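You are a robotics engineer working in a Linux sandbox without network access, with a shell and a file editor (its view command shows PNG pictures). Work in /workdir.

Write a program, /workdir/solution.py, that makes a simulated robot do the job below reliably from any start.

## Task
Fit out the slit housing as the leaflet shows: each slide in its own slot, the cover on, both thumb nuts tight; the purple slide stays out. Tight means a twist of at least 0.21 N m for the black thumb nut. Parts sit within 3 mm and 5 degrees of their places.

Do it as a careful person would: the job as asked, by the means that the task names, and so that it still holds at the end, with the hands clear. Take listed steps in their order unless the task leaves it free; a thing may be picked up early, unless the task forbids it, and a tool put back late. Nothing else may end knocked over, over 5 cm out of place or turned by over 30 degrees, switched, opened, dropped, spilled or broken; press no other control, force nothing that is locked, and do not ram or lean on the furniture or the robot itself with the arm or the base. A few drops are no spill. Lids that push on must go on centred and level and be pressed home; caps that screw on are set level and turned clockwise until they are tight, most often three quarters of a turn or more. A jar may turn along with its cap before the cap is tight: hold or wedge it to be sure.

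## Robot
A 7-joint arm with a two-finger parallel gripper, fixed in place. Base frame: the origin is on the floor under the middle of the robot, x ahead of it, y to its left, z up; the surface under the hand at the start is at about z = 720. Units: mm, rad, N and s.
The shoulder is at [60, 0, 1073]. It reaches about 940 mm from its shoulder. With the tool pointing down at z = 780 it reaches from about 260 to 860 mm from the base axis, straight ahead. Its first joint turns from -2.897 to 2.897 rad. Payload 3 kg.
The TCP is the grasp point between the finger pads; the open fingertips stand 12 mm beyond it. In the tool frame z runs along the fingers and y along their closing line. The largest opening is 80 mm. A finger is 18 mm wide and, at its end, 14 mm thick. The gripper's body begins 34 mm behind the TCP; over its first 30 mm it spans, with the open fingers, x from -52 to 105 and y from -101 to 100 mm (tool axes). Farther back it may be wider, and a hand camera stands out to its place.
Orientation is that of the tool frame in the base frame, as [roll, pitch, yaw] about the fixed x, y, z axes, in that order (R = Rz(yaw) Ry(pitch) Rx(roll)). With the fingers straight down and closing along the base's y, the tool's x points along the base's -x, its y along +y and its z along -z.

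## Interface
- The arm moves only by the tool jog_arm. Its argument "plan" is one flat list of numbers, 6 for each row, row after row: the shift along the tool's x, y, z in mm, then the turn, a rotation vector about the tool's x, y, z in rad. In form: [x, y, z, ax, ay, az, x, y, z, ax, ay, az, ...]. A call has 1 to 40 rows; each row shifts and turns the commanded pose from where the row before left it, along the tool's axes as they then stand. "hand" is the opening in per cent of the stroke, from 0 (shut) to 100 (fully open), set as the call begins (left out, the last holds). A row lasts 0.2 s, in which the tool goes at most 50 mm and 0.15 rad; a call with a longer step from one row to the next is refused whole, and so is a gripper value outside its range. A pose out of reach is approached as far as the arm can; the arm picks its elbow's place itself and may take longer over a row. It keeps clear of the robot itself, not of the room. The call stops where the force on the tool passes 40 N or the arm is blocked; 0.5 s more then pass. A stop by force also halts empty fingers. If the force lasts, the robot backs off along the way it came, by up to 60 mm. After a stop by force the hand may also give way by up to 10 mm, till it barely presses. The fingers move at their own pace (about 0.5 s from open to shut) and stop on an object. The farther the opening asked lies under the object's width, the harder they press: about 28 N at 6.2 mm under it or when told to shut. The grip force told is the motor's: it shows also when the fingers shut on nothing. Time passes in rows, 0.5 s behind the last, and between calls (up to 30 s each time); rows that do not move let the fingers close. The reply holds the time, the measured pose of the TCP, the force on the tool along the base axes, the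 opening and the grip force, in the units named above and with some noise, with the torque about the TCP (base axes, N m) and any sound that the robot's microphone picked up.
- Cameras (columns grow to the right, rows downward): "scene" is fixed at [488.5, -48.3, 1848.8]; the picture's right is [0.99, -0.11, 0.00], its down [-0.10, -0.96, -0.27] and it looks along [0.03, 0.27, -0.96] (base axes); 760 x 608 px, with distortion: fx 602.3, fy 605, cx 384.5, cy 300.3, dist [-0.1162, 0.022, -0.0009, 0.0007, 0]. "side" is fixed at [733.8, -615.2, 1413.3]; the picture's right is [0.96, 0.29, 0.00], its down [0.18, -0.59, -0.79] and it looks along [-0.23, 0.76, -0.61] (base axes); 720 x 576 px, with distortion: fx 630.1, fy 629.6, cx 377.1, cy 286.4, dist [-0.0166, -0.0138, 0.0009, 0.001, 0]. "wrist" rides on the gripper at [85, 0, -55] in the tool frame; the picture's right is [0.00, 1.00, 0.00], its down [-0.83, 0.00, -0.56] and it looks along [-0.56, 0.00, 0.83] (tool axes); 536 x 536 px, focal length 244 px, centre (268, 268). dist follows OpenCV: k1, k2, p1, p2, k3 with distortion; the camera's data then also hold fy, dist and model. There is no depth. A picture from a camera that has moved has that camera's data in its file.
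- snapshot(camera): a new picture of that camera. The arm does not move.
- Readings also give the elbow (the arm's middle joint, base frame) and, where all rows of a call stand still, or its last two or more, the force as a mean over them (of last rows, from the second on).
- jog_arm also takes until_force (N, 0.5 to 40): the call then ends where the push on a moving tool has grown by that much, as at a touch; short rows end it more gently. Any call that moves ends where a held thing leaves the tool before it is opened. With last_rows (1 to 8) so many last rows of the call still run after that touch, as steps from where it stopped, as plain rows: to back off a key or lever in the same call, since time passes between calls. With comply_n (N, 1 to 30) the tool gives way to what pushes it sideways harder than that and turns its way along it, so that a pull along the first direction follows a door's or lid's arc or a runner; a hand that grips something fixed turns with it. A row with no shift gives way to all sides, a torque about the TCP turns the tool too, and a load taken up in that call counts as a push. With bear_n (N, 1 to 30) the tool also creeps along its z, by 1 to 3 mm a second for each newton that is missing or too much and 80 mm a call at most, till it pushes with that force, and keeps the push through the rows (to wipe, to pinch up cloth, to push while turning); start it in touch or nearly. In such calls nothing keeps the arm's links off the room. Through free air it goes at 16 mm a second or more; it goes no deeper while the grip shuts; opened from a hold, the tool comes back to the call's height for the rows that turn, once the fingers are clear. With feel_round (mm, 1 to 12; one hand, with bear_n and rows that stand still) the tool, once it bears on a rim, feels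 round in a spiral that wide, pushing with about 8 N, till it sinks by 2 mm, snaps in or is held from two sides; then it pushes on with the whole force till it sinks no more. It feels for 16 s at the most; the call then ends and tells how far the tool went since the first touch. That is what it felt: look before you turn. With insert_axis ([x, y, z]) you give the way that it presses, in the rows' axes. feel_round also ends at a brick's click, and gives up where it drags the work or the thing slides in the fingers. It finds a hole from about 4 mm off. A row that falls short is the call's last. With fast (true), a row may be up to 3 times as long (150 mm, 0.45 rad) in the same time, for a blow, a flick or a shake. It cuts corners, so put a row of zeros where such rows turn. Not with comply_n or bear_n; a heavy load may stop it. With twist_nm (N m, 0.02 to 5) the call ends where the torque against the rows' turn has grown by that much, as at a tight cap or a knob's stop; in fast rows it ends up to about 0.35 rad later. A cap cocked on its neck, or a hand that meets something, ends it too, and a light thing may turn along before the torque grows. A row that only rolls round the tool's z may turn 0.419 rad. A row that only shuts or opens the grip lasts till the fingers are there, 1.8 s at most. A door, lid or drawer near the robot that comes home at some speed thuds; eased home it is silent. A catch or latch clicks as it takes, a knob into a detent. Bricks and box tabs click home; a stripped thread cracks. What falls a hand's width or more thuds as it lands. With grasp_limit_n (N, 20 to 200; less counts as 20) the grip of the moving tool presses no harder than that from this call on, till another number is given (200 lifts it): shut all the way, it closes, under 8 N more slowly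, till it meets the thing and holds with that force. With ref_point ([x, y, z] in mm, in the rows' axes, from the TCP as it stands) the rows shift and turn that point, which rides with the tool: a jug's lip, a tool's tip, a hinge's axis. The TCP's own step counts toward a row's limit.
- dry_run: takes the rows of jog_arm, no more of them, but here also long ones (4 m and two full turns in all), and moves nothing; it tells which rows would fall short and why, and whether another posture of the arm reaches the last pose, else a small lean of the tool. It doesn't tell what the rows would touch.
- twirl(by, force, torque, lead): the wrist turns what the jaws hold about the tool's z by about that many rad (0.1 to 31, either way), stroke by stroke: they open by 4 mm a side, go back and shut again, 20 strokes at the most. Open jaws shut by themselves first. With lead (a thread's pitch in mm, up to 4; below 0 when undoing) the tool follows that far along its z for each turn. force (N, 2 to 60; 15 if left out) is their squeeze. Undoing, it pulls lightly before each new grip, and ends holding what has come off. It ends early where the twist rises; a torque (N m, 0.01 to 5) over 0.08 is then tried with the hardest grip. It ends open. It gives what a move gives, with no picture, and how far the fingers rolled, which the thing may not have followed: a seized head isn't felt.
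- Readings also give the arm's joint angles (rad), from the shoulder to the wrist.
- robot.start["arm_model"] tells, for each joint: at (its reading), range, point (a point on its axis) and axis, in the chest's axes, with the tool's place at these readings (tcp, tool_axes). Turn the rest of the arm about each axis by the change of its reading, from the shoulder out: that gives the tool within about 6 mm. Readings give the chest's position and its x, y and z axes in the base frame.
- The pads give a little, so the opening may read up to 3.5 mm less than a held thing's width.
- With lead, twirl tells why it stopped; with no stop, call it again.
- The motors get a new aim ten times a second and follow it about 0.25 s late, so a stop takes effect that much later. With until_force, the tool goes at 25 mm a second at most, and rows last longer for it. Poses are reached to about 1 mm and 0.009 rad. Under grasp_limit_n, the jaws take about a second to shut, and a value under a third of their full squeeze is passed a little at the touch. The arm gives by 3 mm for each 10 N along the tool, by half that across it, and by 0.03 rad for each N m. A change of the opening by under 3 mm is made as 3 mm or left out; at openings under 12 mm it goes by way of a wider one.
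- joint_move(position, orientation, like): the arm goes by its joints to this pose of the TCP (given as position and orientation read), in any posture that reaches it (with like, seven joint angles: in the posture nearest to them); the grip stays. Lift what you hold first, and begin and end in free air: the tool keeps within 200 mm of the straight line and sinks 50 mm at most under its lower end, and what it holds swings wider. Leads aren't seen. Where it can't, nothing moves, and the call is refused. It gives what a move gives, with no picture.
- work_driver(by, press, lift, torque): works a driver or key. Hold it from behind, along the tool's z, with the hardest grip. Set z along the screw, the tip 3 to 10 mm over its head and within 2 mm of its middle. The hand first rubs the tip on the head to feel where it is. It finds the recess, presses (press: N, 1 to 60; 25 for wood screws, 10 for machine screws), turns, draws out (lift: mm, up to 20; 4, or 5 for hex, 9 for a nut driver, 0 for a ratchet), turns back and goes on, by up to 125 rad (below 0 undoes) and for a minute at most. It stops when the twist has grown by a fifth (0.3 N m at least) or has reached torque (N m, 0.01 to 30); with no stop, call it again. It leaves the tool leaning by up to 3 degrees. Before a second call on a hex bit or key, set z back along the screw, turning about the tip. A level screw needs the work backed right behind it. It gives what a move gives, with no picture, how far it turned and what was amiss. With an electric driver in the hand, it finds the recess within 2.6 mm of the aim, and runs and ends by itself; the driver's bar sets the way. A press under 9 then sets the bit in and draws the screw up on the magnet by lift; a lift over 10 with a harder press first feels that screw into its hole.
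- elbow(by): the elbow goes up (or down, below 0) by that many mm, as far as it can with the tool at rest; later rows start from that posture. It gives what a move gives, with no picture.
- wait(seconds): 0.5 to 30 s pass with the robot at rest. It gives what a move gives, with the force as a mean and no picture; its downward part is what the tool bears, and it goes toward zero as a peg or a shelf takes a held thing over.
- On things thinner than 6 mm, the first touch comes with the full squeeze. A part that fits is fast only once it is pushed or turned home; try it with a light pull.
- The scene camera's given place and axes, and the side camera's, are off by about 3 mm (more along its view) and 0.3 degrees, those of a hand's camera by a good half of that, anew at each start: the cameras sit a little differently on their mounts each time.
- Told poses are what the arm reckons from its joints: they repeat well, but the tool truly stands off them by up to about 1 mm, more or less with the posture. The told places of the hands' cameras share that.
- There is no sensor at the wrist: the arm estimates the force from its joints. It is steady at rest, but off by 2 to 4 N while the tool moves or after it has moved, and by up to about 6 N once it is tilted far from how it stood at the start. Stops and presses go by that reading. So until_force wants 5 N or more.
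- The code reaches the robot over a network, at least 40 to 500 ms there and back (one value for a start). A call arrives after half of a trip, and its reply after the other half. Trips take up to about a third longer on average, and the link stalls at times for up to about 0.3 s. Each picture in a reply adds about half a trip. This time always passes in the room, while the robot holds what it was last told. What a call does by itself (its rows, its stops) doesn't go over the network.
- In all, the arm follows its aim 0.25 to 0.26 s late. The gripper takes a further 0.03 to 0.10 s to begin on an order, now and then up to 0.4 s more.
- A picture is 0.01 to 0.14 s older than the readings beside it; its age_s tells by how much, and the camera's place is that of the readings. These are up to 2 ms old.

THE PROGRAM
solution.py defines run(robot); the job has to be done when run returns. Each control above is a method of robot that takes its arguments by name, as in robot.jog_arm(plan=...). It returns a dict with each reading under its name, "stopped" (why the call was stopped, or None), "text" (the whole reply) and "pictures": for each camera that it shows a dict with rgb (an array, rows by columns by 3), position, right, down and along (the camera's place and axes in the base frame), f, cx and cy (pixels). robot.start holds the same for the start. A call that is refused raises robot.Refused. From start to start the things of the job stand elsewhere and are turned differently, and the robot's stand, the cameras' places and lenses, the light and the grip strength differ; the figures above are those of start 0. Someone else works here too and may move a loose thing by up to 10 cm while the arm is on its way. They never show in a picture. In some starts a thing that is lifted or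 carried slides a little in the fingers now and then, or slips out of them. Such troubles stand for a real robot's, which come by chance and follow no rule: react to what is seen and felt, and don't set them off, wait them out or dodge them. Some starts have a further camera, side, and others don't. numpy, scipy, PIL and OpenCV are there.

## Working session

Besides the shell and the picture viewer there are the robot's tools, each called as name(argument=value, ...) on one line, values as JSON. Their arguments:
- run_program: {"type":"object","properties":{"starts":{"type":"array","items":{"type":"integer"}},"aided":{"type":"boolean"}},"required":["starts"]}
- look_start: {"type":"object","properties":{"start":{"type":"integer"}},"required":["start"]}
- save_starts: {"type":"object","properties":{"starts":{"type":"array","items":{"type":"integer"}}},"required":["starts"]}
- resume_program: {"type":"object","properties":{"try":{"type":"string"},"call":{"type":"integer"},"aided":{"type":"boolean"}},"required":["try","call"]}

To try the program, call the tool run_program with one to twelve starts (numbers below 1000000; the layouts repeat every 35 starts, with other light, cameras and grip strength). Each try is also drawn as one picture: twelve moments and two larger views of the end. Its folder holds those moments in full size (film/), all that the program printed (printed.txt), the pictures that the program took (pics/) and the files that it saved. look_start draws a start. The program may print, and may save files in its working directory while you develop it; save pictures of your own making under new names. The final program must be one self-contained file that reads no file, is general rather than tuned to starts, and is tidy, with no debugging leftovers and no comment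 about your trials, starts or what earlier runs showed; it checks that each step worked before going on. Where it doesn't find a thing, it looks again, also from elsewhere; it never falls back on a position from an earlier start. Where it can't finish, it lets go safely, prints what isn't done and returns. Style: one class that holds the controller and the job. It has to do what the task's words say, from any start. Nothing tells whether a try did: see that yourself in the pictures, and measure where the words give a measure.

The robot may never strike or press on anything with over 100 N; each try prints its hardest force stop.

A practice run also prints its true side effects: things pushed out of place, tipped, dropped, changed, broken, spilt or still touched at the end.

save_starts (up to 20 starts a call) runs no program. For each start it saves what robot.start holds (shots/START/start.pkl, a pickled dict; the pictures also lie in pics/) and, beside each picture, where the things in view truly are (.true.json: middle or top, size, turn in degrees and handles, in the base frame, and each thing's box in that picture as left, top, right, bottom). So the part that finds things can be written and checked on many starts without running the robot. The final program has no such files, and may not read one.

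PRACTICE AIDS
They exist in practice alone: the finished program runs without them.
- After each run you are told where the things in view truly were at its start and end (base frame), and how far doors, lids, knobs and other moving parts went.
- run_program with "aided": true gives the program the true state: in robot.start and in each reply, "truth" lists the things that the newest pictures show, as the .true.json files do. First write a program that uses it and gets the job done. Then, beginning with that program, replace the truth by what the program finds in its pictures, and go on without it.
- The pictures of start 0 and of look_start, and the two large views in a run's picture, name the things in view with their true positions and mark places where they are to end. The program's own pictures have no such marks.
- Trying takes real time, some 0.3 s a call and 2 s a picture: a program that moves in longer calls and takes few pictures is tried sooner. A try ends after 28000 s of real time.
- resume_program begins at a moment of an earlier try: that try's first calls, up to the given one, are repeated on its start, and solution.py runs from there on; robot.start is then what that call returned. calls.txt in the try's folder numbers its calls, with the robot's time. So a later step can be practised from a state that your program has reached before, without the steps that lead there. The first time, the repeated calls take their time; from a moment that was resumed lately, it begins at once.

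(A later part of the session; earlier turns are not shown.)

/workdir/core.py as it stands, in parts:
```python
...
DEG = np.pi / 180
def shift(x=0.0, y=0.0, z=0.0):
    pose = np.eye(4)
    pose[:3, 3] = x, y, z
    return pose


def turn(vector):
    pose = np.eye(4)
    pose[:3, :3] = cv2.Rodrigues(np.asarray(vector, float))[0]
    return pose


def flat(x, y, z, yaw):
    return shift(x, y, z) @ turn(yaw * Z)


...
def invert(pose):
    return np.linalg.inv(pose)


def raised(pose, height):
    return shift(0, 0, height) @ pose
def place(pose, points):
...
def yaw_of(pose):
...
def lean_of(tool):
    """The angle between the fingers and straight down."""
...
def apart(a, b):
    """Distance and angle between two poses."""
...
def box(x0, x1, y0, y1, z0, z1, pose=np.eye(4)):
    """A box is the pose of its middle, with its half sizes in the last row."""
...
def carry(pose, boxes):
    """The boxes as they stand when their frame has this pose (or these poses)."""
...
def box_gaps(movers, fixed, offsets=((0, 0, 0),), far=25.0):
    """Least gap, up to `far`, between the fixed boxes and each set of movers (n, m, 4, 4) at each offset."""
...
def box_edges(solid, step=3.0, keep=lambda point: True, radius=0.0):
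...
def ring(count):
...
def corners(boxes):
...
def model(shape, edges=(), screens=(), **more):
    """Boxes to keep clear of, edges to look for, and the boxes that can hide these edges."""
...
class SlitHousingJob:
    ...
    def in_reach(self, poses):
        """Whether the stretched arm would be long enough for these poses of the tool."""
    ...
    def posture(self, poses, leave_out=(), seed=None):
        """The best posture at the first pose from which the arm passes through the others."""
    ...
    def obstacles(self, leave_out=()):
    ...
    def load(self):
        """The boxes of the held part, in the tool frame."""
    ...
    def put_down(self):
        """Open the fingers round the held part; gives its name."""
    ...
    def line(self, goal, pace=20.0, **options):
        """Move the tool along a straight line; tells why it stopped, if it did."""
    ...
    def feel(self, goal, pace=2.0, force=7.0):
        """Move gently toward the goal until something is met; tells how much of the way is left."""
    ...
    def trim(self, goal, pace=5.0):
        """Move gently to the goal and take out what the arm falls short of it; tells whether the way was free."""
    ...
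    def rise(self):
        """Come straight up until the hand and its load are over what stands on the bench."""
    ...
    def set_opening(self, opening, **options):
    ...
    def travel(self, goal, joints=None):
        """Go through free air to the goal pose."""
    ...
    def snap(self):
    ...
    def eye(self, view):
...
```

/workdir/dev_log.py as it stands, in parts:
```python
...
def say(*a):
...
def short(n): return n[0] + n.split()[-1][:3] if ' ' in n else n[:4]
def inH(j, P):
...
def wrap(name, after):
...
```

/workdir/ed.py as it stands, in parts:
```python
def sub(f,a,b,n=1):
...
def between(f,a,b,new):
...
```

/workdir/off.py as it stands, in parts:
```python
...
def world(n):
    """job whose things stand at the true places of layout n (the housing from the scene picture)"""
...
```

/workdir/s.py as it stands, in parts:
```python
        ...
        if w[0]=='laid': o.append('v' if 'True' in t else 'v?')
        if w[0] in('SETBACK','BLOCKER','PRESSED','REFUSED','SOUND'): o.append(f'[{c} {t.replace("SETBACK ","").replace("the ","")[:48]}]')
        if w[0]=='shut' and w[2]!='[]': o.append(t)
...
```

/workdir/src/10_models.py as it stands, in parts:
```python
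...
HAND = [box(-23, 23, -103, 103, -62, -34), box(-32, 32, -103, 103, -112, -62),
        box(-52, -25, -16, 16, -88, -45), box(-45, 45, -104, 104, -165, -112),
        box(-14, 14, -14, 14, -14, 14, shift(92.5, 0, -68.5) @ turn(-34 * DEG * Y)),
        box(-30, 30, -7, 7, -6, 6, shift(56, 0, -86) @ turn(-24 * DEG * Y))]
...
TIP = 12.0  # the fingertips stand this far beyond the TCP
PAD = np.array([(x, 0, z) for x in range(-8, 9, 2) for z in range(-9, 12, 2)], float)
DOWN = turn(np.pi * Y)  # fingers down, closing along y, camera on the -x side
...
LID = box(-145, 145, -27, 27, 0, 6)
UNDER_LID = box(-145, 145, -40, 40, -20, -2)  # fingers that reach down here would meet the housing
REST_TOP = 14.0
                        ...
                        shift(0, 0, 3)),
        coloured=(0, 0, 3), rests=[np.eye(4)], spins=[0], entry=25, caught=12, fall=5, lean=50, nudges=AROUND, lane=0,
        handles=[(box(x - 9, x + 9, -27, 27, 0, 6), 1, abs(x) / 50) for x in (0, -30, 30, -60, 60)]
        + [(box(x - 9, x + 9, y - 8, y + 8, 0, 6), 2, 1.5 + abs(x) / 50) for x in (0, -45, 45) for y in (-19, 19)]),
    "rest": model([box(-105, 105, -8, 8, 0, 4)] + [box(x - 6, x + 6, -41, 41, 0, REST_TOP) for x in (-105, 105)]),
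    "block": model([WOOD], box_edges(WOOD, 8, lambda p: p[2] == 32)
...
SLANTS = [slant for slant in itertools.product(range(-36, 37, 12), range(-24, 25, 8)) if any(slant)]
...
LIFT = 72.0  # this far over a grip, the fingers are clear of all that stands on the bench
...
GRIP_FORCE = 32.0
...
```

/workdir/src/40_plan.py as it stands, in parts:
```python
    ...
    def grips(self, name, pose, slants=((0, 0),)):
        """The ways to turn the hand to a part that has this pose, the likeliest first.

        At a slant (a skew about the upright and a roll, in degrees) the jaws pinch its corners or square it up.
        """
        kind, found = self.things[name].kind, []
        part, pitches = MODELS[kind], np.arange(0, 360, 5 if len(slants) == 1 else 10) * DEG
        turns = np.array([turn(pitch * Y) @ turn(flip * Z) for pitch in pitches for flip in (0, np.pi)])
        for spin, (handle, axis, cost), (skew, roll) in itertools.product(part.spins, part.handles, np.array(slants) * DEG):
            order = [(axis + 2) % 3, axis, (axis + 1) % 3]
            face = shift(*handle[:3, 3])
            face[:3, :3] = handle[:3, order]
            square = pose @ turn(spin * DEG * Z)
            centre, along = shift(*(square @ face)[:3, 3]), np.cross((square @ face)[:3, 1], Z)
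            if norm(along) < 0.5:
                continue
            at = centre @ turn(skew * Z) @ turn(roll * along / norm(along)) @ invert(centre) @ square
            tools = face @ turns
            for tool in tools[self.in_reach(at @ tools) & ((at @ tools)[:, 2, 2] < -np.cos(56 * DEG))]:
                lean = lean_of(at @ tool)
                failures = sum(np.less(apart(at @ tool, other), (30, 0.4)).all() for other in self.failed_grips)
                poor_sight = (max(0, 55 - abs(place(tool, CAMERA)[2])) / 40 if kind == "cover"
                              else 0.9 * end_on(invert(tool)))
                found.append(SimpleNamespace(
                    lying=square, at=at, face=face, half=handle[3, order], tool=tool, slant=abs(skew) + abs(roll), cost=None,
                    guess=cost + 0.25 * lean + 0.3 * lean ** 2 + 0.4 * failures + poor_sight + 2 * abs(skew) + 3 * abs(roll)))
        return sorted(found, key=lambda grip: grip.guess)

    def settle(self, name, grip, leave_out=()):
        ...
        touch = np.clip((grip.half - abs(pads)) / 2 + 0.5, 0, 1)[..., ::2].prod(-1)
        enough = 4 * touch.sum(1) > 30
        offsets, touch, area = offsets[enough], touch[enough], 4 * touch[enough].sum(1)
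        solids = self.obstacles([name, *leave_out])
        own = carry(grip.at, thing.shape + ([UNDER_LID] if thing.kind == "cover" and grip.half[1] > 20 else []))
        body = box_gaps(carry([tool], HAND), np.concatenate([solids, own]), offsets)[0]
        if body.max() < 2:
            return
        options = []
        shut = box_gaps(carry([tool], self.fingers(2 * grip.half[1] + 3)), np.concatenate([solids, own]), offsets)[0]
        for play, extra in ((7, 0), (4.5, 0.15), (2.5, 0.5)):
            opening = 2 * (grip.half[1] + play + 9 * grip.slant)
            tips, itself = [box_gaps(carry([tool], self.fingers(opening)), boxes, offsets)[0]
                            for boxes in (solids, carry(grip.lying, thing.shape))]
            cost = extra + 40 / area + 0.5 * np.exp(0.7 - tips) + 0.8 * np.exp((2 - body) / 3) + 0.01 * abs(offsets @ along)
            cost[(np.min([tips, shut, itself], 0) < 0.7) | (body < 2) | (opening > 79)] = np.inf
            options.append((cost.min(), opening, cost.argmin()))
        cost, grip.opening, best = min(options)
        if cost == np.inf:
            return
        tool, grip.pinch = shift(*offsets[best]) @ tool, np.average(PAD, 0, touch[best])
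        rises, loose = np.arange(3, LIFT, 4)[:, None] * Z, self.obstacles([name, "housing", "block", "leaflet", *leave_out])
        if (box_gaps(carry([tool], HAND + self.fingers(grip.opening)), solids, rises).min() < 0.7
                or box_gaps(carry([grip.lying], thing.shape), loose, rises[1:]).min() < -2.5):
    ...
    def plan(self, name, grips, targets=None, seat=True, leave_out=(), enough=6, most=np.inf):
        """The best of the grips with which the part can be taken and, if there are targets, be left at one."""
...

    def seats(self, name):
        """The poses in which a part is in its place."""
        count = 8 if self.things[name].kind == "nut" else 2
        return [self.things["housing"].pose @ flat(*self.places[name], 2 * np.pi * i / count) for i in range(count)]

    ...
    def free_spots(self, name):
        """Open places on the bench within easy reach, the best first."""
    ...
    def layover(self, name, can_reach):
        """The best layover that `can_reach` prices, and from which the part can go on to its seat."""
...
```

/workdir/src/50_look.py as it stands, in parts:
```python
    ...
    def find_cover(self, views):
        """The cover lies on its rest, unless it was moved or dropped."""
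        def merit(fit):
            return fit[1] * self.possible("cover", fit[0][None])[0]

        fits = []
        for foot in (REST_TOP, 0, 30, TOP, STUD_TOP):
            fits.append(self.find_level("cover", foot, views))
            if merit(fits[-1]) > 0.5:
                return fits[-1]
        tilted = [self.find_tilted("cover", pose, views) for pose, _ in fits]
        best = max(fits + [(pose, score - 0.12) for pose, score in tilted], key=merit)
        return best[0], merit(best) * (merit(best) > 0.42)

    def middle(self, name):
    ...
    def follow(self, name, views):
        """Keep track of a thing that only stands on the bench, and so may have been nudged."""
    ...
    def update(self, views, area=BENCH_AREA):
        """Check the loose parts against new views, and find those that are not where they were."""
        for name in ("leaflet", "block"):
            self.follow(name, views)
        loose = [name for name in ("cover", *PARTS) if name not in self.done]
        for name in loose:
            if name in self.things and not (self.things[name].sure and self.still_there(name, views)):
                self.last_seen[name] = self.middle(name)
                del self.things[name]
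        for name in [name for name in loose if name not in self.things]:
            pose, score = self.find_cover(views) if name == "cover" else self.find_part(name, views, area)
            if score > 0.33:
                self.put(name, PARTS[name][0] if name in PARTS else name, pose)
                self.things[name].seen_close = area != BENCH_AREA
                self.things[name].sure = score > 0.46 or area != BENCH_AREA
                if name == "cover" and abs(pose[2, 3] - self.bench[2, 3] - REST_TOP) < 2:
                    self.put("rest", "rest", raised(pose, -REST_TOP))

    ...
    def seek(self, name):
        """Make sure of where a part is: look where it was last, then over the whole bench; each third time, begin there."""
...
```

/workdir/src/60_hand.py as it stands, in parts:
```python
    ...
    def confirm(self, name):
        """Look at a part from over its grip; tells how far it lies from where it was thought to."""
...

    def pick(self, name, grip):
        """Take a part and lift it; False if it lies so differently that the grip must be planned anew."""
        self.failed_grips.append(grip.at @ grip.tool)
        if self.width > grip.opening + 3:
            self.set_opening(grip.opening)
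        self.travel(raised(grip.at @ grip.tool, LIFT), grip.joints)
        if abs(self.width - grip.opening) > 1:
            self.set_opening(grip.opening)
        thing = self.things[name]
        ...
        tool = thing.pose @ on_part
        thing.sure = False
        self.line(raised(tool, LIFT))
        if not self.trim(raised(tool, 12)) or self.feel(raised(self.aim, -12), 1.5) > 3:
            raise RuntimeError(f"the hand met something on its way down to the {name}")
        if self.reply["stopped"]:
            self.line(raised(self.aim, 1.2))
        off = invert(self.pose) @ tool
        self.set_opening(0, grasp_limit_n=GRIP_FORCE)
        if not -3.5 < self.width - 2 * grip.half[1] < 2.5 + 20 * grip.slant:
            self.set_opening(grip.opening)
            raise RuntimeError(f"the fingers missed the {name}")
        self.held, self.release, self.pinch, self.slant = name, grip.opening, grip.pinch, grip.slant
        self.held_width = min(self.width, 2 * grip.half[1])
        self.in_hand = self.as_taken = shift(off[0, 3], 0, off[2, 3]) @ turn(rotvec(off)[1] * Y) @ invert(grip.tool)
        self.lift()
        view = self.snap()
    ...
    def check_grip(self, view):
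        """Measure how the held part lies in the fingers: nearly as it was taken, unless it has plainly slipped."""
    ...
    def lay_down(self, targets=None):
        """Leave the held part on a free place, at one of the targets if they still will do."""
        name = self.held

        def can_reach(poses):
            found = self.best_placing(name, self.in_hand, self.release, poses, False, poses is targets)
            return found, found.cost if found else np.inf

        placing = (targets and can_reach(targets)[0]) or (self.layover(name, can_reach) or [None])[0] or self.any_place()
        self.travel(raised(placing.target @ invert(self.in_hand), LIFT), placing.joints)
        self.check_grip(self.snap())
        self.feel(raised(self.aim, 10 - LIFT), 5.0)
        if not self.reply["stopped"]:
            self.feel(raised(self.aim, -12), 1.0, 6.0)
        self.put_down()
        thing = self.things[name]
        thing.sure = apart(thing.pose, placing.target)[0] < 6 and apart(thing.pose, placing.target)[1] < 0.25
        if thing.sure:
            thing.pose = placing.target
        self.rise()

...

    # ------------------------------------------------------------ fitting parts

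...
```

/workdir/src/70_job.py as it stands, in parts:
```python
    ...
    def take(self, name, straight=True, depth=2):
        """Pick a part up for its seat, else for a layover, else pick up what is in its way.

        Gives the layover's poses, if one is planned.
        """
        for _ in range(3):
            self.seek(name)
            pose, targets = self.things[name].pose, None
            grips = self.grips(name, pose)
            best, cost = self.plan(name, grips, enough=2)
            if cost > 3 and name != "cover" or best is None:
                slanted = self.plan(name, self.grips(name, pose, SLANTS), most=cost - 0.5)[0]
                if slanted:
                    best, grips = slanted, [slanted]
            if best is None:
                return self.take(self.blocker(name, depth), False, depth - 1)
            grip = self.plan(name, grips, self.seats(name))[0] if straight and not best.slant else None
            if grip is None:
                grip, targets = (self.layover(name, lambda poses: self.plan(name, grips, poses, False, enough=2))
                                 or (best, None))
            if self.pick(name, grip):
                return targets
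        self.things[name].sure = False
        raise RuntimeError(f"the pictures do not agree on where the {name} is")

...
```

```bash
cd /workdir && export OMP_NUM_THREADS=1; awk '/PICK cove/{f=1} f' runs/035_start31/dev.txt | grep -v "looked round" | head -48 | cut -c1-125; cat g3.py
```

```text
[423] PICK cove (312.4,100.1,27.0) w54 o68 lean15 cost1.0 slant0
[431]  confirm cove 0.77/0.77 moved 1.0 [-0.7 -0.7  0. ]
[440]   grip 0.42/0.65 (0.1,0.0,0.1|0.1,0.0,-0.2) 
[440] INSERT cove lean15 cam+0.3 h0 cost0.1
[441]   stop travel insert the held thing left the tool 893.5 0.2
[441] SETBACK the cover slipped out of the fingers
[452]  find cover 0.58 (274.6,99.2,14.0) 70
[452] PICK cove (262.4,65.3,26.2) w54 o68 lean10 cost1.6 slant0
[460]  confirm cove 0.41/0.49 moved 1.2 [ 0.4  1.  -0. ]
[468]   stop feel lift r 2: the held thing left the tool 753.0 0.13
[468] SETBACK the cover slipped out of the fingers
[483]  find cover 0.54 (284.6,104.9,14.0) 70
[483] PICK cove (269.9,65.6,26.2) w54 o68 lean10 cost2.5 slant0
[489]  confirm cove 0.51/0.51 moved 0.9 [-0.2  0.2 -0. ]
[494] SETBACK the fingers missed the cover
[527]  find cover 0.51 (307.7,92.6,14.0) 65
[527] PICK cove (293.3,61.8,27.0) w54 o68 lean15 cost1.6 slant0
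[533] SETBACK the cover is not where it was
[546]  find cover 0.59 (307.5,93.0,14.0) 65
[546] PICK cove (293.0,62.2,27.7) w54 o68 lean20 cost2.0 slant0
[555]  confirm cove 0.48/0.50 moved 0.5 [-0.4 -0.  -0. ]
[563] SETBACK the fingers missed the cover
[578]  find cover 0.61 (307.6,93.4,14.0) 65
[578] PICK cove (282.0,39.1,25.5) w54 o68 lean0 cost1.6 slant0
[582]  confirm cove 0.52/0.52 moved 1.0 [ 0.6  0.4 -0. ]
[590] SETBACK the fingers missed the cover
[623]  find cover 0.53 (308.4,92.5,14.0) 65
[623] PICK cove (334.5,148.7,27.7) w54 o68 lean20 cost2.1 slant0
[630]  confirm cove 0.61/0.61 moved 2.1 [ 1.7  1.1 -0. ]
[639]   grip 0.11/0.68 (5.9,-0.1,13.0|-0.1,-22.2,0.4) 
[639] INSERT cove lean42 cam+0.7 h0 cost0.2
[640]   stop travel insert the held thing left the tool 821.9 0.0
[640] SETBACK the cover slipped out of the fingers
[655]  find cover 0.47 (268.9,82.7,14.0) 72
[655]  find cover 0.43 (269.9,82.5,-0.0) 72
[655]  find cover 0.22 (270.9,90.9,30.0) 72
[655]  find cover 0.20 (273.9,82.3,50.0) 72
[655]  find cover 0.19 (271.5,84.4,70.0) 72
[655]  tilted cover 0.81 (269.5,83.0,7.8)
[655]  tilted cover 0.81 (269.5,83.1,7.8)
[655]  tilted cover 0.81 (269.5,83.1,7.8)
[655]  tilted cover 0.81 (269.5,83.0,7.8)
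[655]  tilted cover 0.81 (269.5,83.1,7.8)
[655]  find snut 0.71 (183.7,-5.4,-0.0) t0
[655] SETBACK there is no room to take the cover
[670]  find cover 0.52 (275.0,100.0,14.0) 72
[670] PICK cove (263.0,64.0,27.7) w54 o68 lean40 cost2.8 slant0
[676]  confirm cove 0.52/0.53 moved 1.5 [-0.2  0.9 -0. ]
# g3.py run x y z radius call... : crops round a place in the housing's frame
from off import *
import sys
r=sys.argv[1]; p=[float(a) for a in sys.argv[2:5]]; R=int(sys.argv[5]); ims=[]
for c in map(int,sys.argv[6:]):
    j,v=restore(r,c); im=overlay(j,v,[],place(j.bench,p),R,180//R); cv2.putText(im,str(v.call),(3,14),0,.5,(0,255,255)); ims.append(im)
mont(ims,'v/a.png',4 if len(ims)>3 else len(ims))
```

```bash
cd /workdir && export OMP_NUM_THREADS=1; python3 g3.py 035_start31 290 90 10 180 447 452 460 483 546 582 655 676
```

```text
(no output)
```

View /workdir/v/a.png

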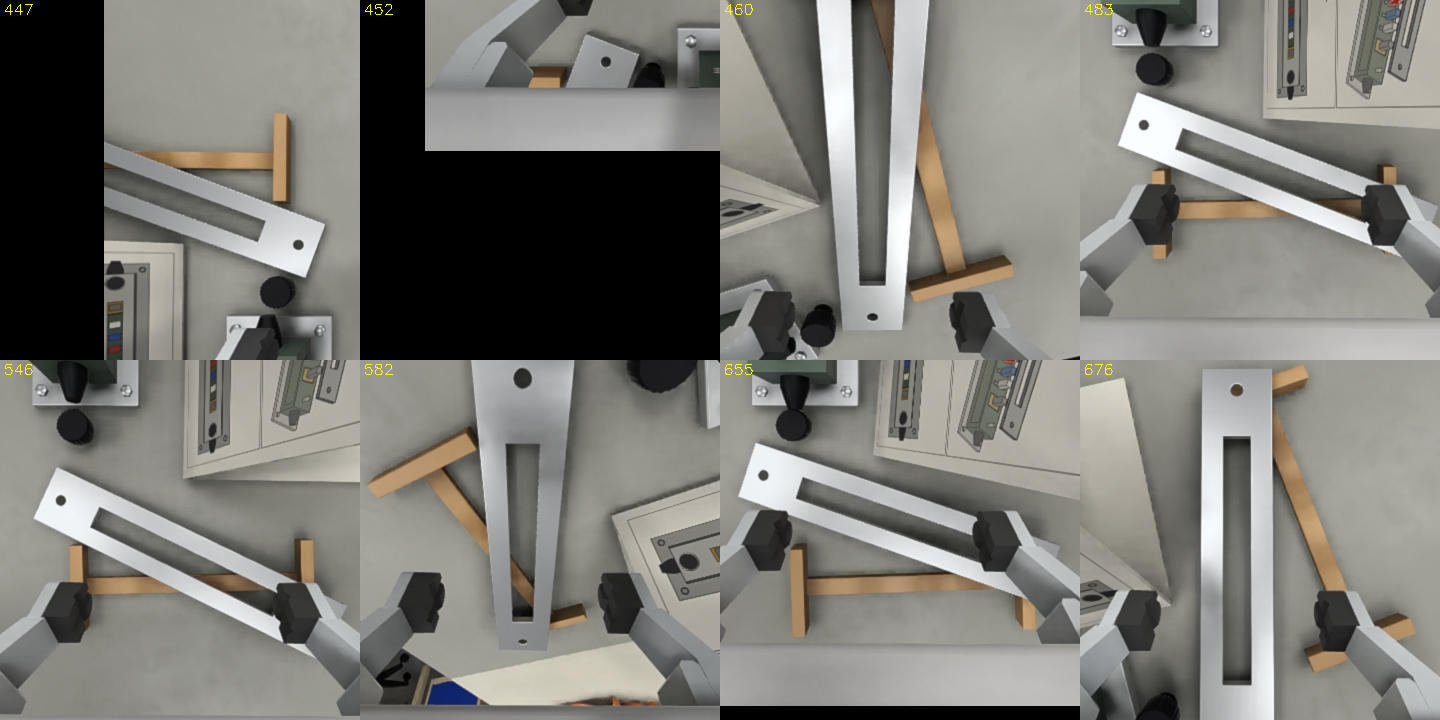

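```bash
cd /workdir && export OMP_NUM_THREADS=1; awk '/PICK gree/{f=1} f' runs/035_start34/dev.txt | grep -v "looked round" | head -32 | cut -c1-125; echo; awk '/PICK gree/{f=1} f' runs/035_start4/dev.txt | grep -v "looked round" | head -42 | cut -c1-125;  python3 g3.py 035_start34 -150 45 20 60 165 174 187 190 193 200
```

```text
[171] PICK gree (-188.7,29.8,26.7) w12 o40 lean26 cost3.1 slant44
[176]  confirm gree 0.57/0.57 moved 0.4 [-0.1  0.4  0. ]
[183]   stop feel lift r 4: the held thing left the tool 759.8 0.0
[183] SETBACK the green slipped out of the fingers
[196]  find gree 0.61 (-137.6,57.2,29.0) t109
[196]  layover gree None 1s
[196] PICK gree (-185.4,36.2,26.6) w12 o31 lean21 cost2.3 slant16
[201]  confirm gree 0.64/0.64 moved 0.6 [ 0.3 -0.3  0. ]
[210]   grip 0.50/0.84 (-0.6,0.0,-0.4|-0.3,0.8,0.5) 
[210]  layover gree None 1s
[215]   grip 0.48/0.81 (-0.0,-0.0,-0.0|0.1,-0.0,-0.3) 
[219]  laid down {'gree': ('(-269.1,159.2,31.3)', np.True_)}
[219]  layover gree None 1s
[219] PICK gree (-308.5,139.1,22.5) w12 o26 lean6 cost0.5 slant0
[223] SETBACK the green is not where it was
[237]  find gree 0.60 (-271.3,160.2,32.7) t116
[237]  layover gree None 1s
[237] PICK gree (-308.7,140.5,19.1) w12 o26 lean11 cost0.6 slant0
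[244]  confirm gree 0.63/0.63 moved 0.4 [-0.4  0.2 -0. ]
[253]   grip 0.55/0.86 (-0.2,-0.2,-0.5|-0.1,0.0,-0.1) 
[253]  layover gree None 1s
[256]   grip 0.55/0.86 (-0.0,-0.1,0.0|-0.1,0.0,-0.0) 
[260]  laid down {'gree': ('(-278.0,154.8,34.0)', np.True_)}
[260]  layover gree None 1s
[260] PICK gree (-315.3,135.1,19.7) w12 o26 lean11 cost0.6 slant0
[263]  confirm gree 0.65/0.65 moved 1.4 [ 1.3 -0.5 -0. ]
[272]   grip 0.55/0.86 (0.0,-0.2,0.1|-0.0,0.0,-0.2) 
[272]  layover gree None 1s
[275]   grip 0.56/0.87 (-0.0,0.0,0.0|-0.0,-0.0,0.0) 
[279]  laid down {'gree': ('(-278.2,155.2,34.1)', np.True_)}
[279]  layover gree None 1s
[279] PICK gree (-315.4,135.1,19.7) w12 o26 lean11 cost0.6 slant0

[189] PICK gree (-254.7,187.6,22.2) w16 o38 lean16 cost3.2 slant40
[196]  confirm gree 0.72/0.72 moved 0.7 [ 0.4  0.1 -0. ]
[204] SETBACK the fingers missed the green
[221]  find gree 0.00 
[250]  find gree 0.69 (-308.9,199.0,1.5) t83
[250]  layover gree (215.2,-45.0,1.5) 3s
[250] PICK gree (-259.3,201.4,22.2) w16 o34 lean16 cost3.5 slant28
[259]  confirm gree 0.69/0.69 moved 0.4 [-0.2  0.3 -0. ]
[265] SETBACK the fingers missed the green
[284]  find gree 0.00 
[313]  find gree 0.64 (-309.4,195.6,1.5) t83
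[313] SETBACK there is no room to take the green
[345]  find gree 0.66 (-309.3,195.5,1.5) t83
[345] SETBACK there is no room to take the green
[359]  find gree 0.56 (-309.5,195.8,1.5) t83
[359] SETBACK there is no room to take the green
[377]  find gree 0.59 (-309.8,196.6,1.5) t83
[377] SETBACK there is no room to take the green
[408]  find gree 0.66 (-309.3,195.3,1.5) t83
[408] SETBACK there is no room to take the green
[422]  find gree 0.57 (-309.6,195.3,1.5) t83
[422] SETBACK there is no room to take the green
[440]  find gree 0.49 (-309.6,195.5,2.7) t85
[440]  layover gree (395.2,-75.0,1.5) 5s
[440] PICK gree (-267.5,205.9,20.4) w16 o44 lean45 cost4.7 slant44
[447]  confirm gree 0.74/0.74 moved 0.9 [-0.2  0.2 -0. ]
[455]   stop feel lift r 11: the held thing left the tool 790.3 -0.18
[455] SETBACK the green slipped out of the fingers
[490]  find gree 0.72 (-310.0,182.0,1.5) t83
[490]  layover gree (395.2,-75.0,1.5) 5s
[490] PICK gree (-278.5,204.5,20.4) w16 o40 lean48 cost4.1 slant32
[494]  confirm gree 0.73/0.73 moved 0.6 [-0.4  0.3 -0. ]
[503]   grip 0.39/0.80 (-0.1,-0.2,0.8|0.2,-1.4,-0.3) 
[510]   stop travel lay_down the held thing left the tool 921.6 -0.05
[510]   SOUND ['heard: thud']
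[510] SETBACK the green slipped out of the fingers
[511]   SOUND ['heard: thud']
[520]  find gree 0.00 
[552]  find gree 0.00 
[587]  find gree 0.00 
[587] SETBACK the green was not found
[596]  find gree 0.00 
```

View /workdir/v/a.png

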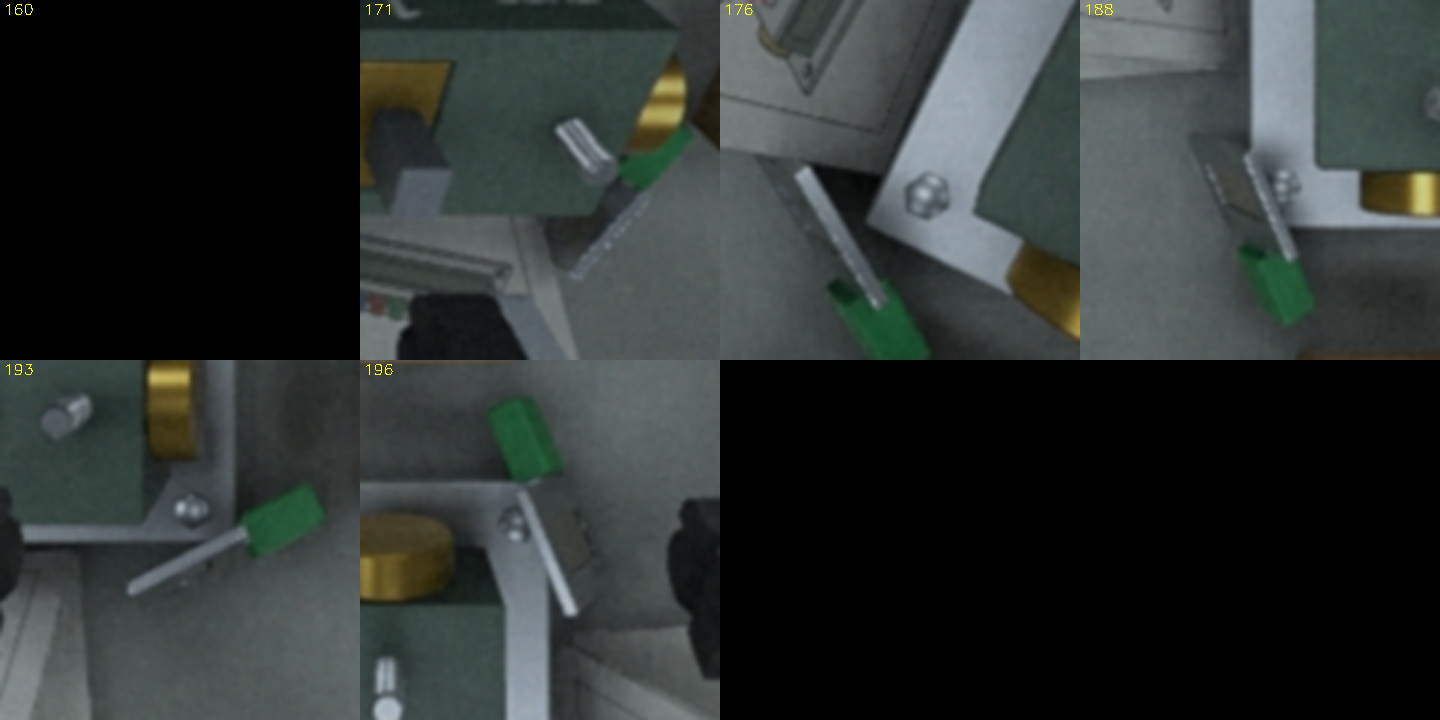

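```bash
cd /workdir && cat > /tmp/e.py <<'EOF'
from ed import *
# cover
sub('50_look.py','''                return fits[-1]
        tilted =''','''                break
        tilted =''')
sub('50_look.py','(pose, score - 0.12) for','(pose, score - 0.1) for')
sub('50_look.py','''                if name == "cover" and abs(pose[2, 3] - self.bench[2, 3] - REST_TOP) < 2:
''','''                if name == "cover" and "rest" not in self.things and abs(pose[2, 3] - self.bench[2, 3] - REST_TOP) < 2:
''')
sub('50_look.py','''        for name in ("leaflet", "block"):
            self.follow(name, views)''','''        for name in ("leaflet", "block", "rest"):
            if name in self.things:
                self.follow(name, views)''')
sub('10_models.py','''    "rest": model([box(-105, 105, -8, 8, 0, 4)] + [box(x - 6, x + 6, -41, 41, 0, REST_TOP) for x in (-105, 105)]),''',
'''    "rest": model(REST, [p for bar in REST for p in box_edges(bar, 6, lambda p, top=2 * bar[2, 3]: p[2] == top)]),''')
sub('10_models.py','BOARD = ','REST = [box(-99, 99, -8, 8, 0, 4)] + [box(x - 6, x + 6, -41, 41, 0, REST_TOP) for x in (-105, 105)]\nBOARD = ')
sub('10_models.py','-40, 40, -20, -2)  # fingers that reach down here would meet the housing','-40, 40, -24, -7)  # fingers that reach down here would hold it too high over the housing')
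sub('10_models.py','entry=25, caught=12, fall=5,','entry=25, caught=13, fall=9,')
sub('40_plan.py','''        options = []
''','''        options, shallow = [], (touch @ PAD[:, 2] / touch.sum(1)).clip(0) * (thing.kind in ("cover", "nut"))
''')
sub('40_plan.py','''            cost = extra + 40 / area + 0.5 * np.exp(0.7 - tips) + 0.8 * np.exp((2 - body) / 3) + 0.01 * abs(offsets @ along)
''','''            cost = (extra + 40 / area + 0.02 * shallow + 0.01 * abs(offsets @ along)
                    + 0.5 * np.exp(0.7 - tips) + 0.8 * np.exp((2 - body) / 3))
''')
# a slide on its edge
between('60_hand.py','''        placing = (targets and can_reach''','''    # ------------------------------------------------------------ fitting parts''','''        planned = (targets and can_reach(targets)[0]) or (self.layover(name, can_reach) or [None])[0]
        placing = planned or self.any_place()
        self.travel(raised(placing.target @ invert(self.in_hand), LIFT), placing.joints)
        self.check_grip(self.snap())
        self.feel(raised(self.aim, 10 - LIFT), 5.0)
        if not self.reply["stopped"]:
            self.feel(raised(self.aim, -12 if planned else -8), 1.0, 6.0)
        thing = self.things[self.put_down()]
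        if planned and np.less(apart(thing.pose, placing.target), (6, 0.25)).all():
            thing.pose, thing.sure = placing.target, True
        self.rise()

    def any_place(self):
        """A way to bring the held part down to the bench as it hangs; a slide is canted, so that it falls flat."""
        solids = self.fingers(self.release) + self.load() + HAND
        cant = turn(13 * DEG * np.cross(self.pose[:3, 1], Z) * (self.things[self.held].kind == "slide"))
        for spot, yaw in itertools.product(self.free_spots(self.held), (0, 45, -45, 90, -90, 135, -135, 180)):
            tool = flat(*spot, yaw * DEG) @ cant @ shift(*-self.pose[:3, 3]) @ self.pose
            tool = raised(tool, spot[2] + 1 - place(tool, corners(solids))[:, 2].min())
            if self.gaps([raised(tool, height) for height in (0, 25, 50, LIFT)], solids, ["bench"]).min() > 5:
                joints = self.posture([raised(tool, LIFT), tool], ["bench"])[0]
                if joints is not None:
                    return SimpleNamespace(target=tool @ self.in_hand, joints=joints)
        raise RuntimeError(f"there is no free place for the {self.held}")

''')
# pushes
between('60_hand.py','    def pick(self, name, grip):','''        self.set_opening(0, grasp_limit_n=GRIP_FORCE)''','''    def reach_down(self, name, grip):
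        """Bring the fingers down to a part; gives their planned pose, or None if the part lies too differently."""
        self.failed_grips.append(grip.at @ grip.tool)
        if self.width > grip.opening + 3:
            self.set_opening(grip.opening)
        self.travel(raised(grip.at @ grip.tool, LIFT), grip.joints)
        if abs(self.width - grip.opening) > 1:
            self.set_opening(grip.opening)
        thing = self.things[name]
        on_part = invert(thing.pose) @ grip.at @ grip.tool
        if self.confirm(name) > 3:
            self.failed_grips.pop()
            return None
        tool = thing.pose @ on_part
        thing.sure = False
        self.line(raised(tool, LIFT))
        if not self.trim(raised(tool, 12)) or self.feel(raised(self.aim, -12), 1.5) > 3:
            raise RuntimeError(f"the hand met something on its way down to the {name}")
        if self.reply["stopped"]:
            self.line(raised(self.aim, 1.2))
        return tool

    def shove(self, name, push):
        """Push a part along the bench with the shut fingers."""
        if self.reach_down(name, push) is not None:
            left = self.feel(shift(*push.length * push.way) @ self.aim, 5.0, 9.0)
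            self.feel(shift(*-5 * push.way) @ self.aim, 5.0, 9.0)
            self.things[name].pose = shift(*(push.length - left - 6) * push.way) @ self.things[name].pose
            self.rise()

    def pick(self, name, grip):
        """Take a part and lift it; False if the grip must be planned anew."""
        thing, tool = self.things[name], self.reach_down(name, grip)
        if tool is None:
            return False
        off = invert(self.pose) @ tool
''')
sub('40_plan.py','''    def seats(self, name):''','''    def pushing(self, name, way, length):
        """The best set of the shut fingers behind a part, to push it this far in this direction."""
        thing, fingers, solids = self.things[name], self.fingers(0), self.obstacles([name])
        own, outline = carry(thing.pose, thing.shape), place(thing.pose, corners(thing.shape))
        runs, best = np.arange(-np.ptp(outline @ way) / 2 - 44, length, 4), None
        for pitch, yaw in itertools.product((0, 20, -20, 40, -40), range(0, 360, 30)):
            tool = flat(*outline.mean(0), yaw_of(self.bench) + yaw * DEG) @ turn(pitch * DEG * Y) @ DOWN
            tool = shift(*-TIP * tool[:3, 2]) @ tool
            tool = raised(tool, self.bench[2, 3] - place(tool, corners(fingers))[:, 2].min())
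            for height, side in itertools.product((1.2, 8, 14), (0, 8, -8)) if self.in_reach(tool[None])[0] else ():
                offsets = runs[:, None] * way + side * np.cross(way, Z) + height * Z
                tips, body = [box_gaps(carry([tool], boxes), own, offsets)[0] for boxes in (fingers, HAND)]
                first, touch = (tips < 4).argmax() - 1, (tips < 0).argmax()
                path, start = offsets[first:touch + int(length / 4)], shift(*offsets[first]) @ tool
                if first < 0 or tips.min() > -2 or body[touch] < 2:
                    continue
                path = np.vstack([path[0] + np.arange(4, LIFT, 8)[:, None] * Z, path[-1] + 30 * Z, path])
                tips, body = [box_gaps(carry([tool], boxes), solids, path).min() for boxes in (fingers, HAND)]
                if tips > 1 and body > 4:
                    joints, strain = self.posture([raised(start, LIFT), start, shift(*path[-1]) @ tool], [name])
                    cost = strain + abs(pitch) / 150 + (height + abs(side)) / 30 + 2 / body + 0.4 * self.failures(start)
                    if cost < (best.cost if best else np.inf):
                        best = SimpleNamespace(at=start, tool=np.eye(4), opening=0, joints=joints, cost=cost, way=way,
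                                               length=(path[-1] - offsets[first]) @ way)
                    break
        return best

    def push_for(self, name, most):
        """A push that brings a part to where it is easier to take, if both together cost no more than this."""
        thing, found = self.things[name], []
        solids, own = self.obstacles([name, "bench"]), carry([thing.pose], thing.shape)
        x, y, _ = place(invert(self.bench), self.middle(name))
        for direction in ring(12):
            way = self.bench[:3, :3] @ direction
            for length in (40, 80, 140, 200):
                gaps = box_gaps(own, solids, np.arange(0, length + 8, 4)[:, None] * way)[0]
                if (gaps.min() < min(2, gaps[0] - 1.5) or y + length * direction[1] < min(y - 1, -40)
                        or abs(x + length * direction[0]) > max(abs(x) + 1, 420)):
                    break
                grips = self.grips(name, shift(*length * way) @ thing.pose)
                found.append((length / 200 + self.plan(name, grips, enough=2, most=min(most, 3))[1], way, length))
                if found[-1][0] < 1.3:
                    break
        best = None
        for onward, way, length in sorted(found, key=lambda item: item[0])[:8]:
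            push = onward + 0.3 < most and self.pushing(name, way, length)
            if push and onward + push.cost < most:
                best, most = push, onward + push.cost
        return best

    def seats(self, name):''')
sub('40_plan.py','''                failures = sum(np.less(apart(at @ tool, other), (30, 0.4)).all() for other in self.failed_grips)
''','')
sub('40_plan.py','''                found.append(SimpleNamespace(
                    lying=square, at=at, face=face, half=handle[3, order], tool=tool, slant=abs(skew) + abs(roll), cost=None,
                    guess=cost + 0.25 * lean + 0.3 * lean ** 2 + 0.4 * failures + poor_sight + 2 * abs(skew) + 3 * abs(roll)))
        return sorted(found, key=lambda grip: grip.guess)
''','''                guess = cost + 0.25 * lean + 0.3 * lean ** 2 + poor_sight + 2 * abs(skew) + 3 * abs(roll)
                found.append(SimpleNamespace(lying=square, at=at, face=face, half=handle[3, order], tool=tool, cost=None,
                                             slant=abs(skew) + abs(roll), guess=guess + 0.4 * self.failures(at @ tool)))
        return sorted(found, key=lambda grip: grip.guess)

    def failures(self, tool):
        """How often the hand was at about this pose in vain."""
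        return sum(np.less(apart(tool, other), (30, 0.4)).all() for other in self.failed_grips)
''')
between('70_job.py','''        for _ in range(3):
            self.seek(name)''','''            if best is None:
                return self.take''','''        for _ in range(5):
            self.seek(name)
            pose, targets = self.things[name].pose, None
            grips = self.grips(name, pose)
            best, cost = self.plan(name, grips, enough=2)
            if cost > 3 and name != "cover" or best is None:
                slanted, price = self.plan(name, self.grips(name, pose, SLANTS), most=cost - 0.5)
                if slanted:
                    best, grips, cost = slanted, [slanted], price + 2 * slanted.slant
                if cost > 3 and (push := self.push_for(name, cost)):
                    self.shove(name, push)
                    continue
''')
sub('70_job.py','else for a layover, else pick up what is in its way.','else for a layover; push it clear, or pick up what is in its way.')
EOF
grep -c "def shove" src/60_hand.py || PYTHONPATH=/workdir python3 /tmp/e.py
grep -q shove dev_log.py || cat >> dev_log.py <<'EOF'
wrap('shove', lambda j, pre, r, n, p: say('SHOVED', short(n), inH(j, p.at), p.way @ j.bench[:3, :2], f'{p.length:.0f} lean{lean_of(p.at)/DEG:.0f}'))
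EOF
sed -i "s/('SETBACK','BLOCKER',/('SETBACK','SHOVED','BLOCKER',/" s.py
sh build.sh; cat > t27.py <<'EOF'
from off import *
import time,sys
for n in map(int,sys.argv[1:]):
    j=world(n); o=[]
    for name in j.places:
        if name not in j.things: continue
        P=j.things[name].pose; best,cost=j.plan(name,j.grips(name,P),enough=2)
        if cost>3 and name!='cover' or best is None:
            s,price=j.plan(name,j.grips(name,P,SLANTS),most=cost-.5); c=price+2*s.slant if s else cost; t=time.time()
            p=j.push_for(name,c) if c>3 else None
            o.append(f"{name}{place(invert(j.bench),j.middle(name))[:2].round()} sq{cost:.1f} sl{price:.1f}/{s.slant/DEG if s else 0:.0f}"+(f" PUSH{p.way@j.bench[:3,:2]}{p.length:.0f} L{lean_of(p.at)/DEG:.0f} c{p.cost:.1f}" if p else ' nopush'*int(c>3))+f' {time.time()-t:.0f}s')
        j.things[name].pose=j.seats(name)[0]
    if o: print(n,'; '.join(o),flush=True)
EOF
export OMP_NUM_THREADS=1 OPENBLAS_NUM_THREADS=1; (python3 t27.py $(seq 0 2 34) > v/o1.txt 2>&1 &  python3 t27.py $(seq 1 2 33) > v/o2.txt 2>&1; wait); cat v/o1.txt v/o2.txt
```

```text
0
2 blue[-296.  172.] sq3.3 sl1.7/24 0s
4 green[-256.  194.] sqinf sl3.3/40 nopush 8s
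8 red[61. 54.] sqinf sl1.8/36 nopush 13s
10 green[-225.  242.] sqinf sl1.7/24 0s
16 red[  8. -71.] sqinf sl2.1/12 0s
20 second cassette[-242.  248.] sqinf sl1.6/16 0s
28 yellow[-230.  233.] sqinf sl1.2/8 0s
30 white[-294.  248.] sqinf sl3.8/16 nopush 8s
17 red[-51. -67.] sqinf sl1.9/12 0s
21 second cassette[-245.  243.] sqinf sl0.6/8 0s
33 second cassette[-214.  243.] sqinf slinf/0 nopush 4s; white[-439.  178.] sqinf sl3.9/44 nopush 4s
```

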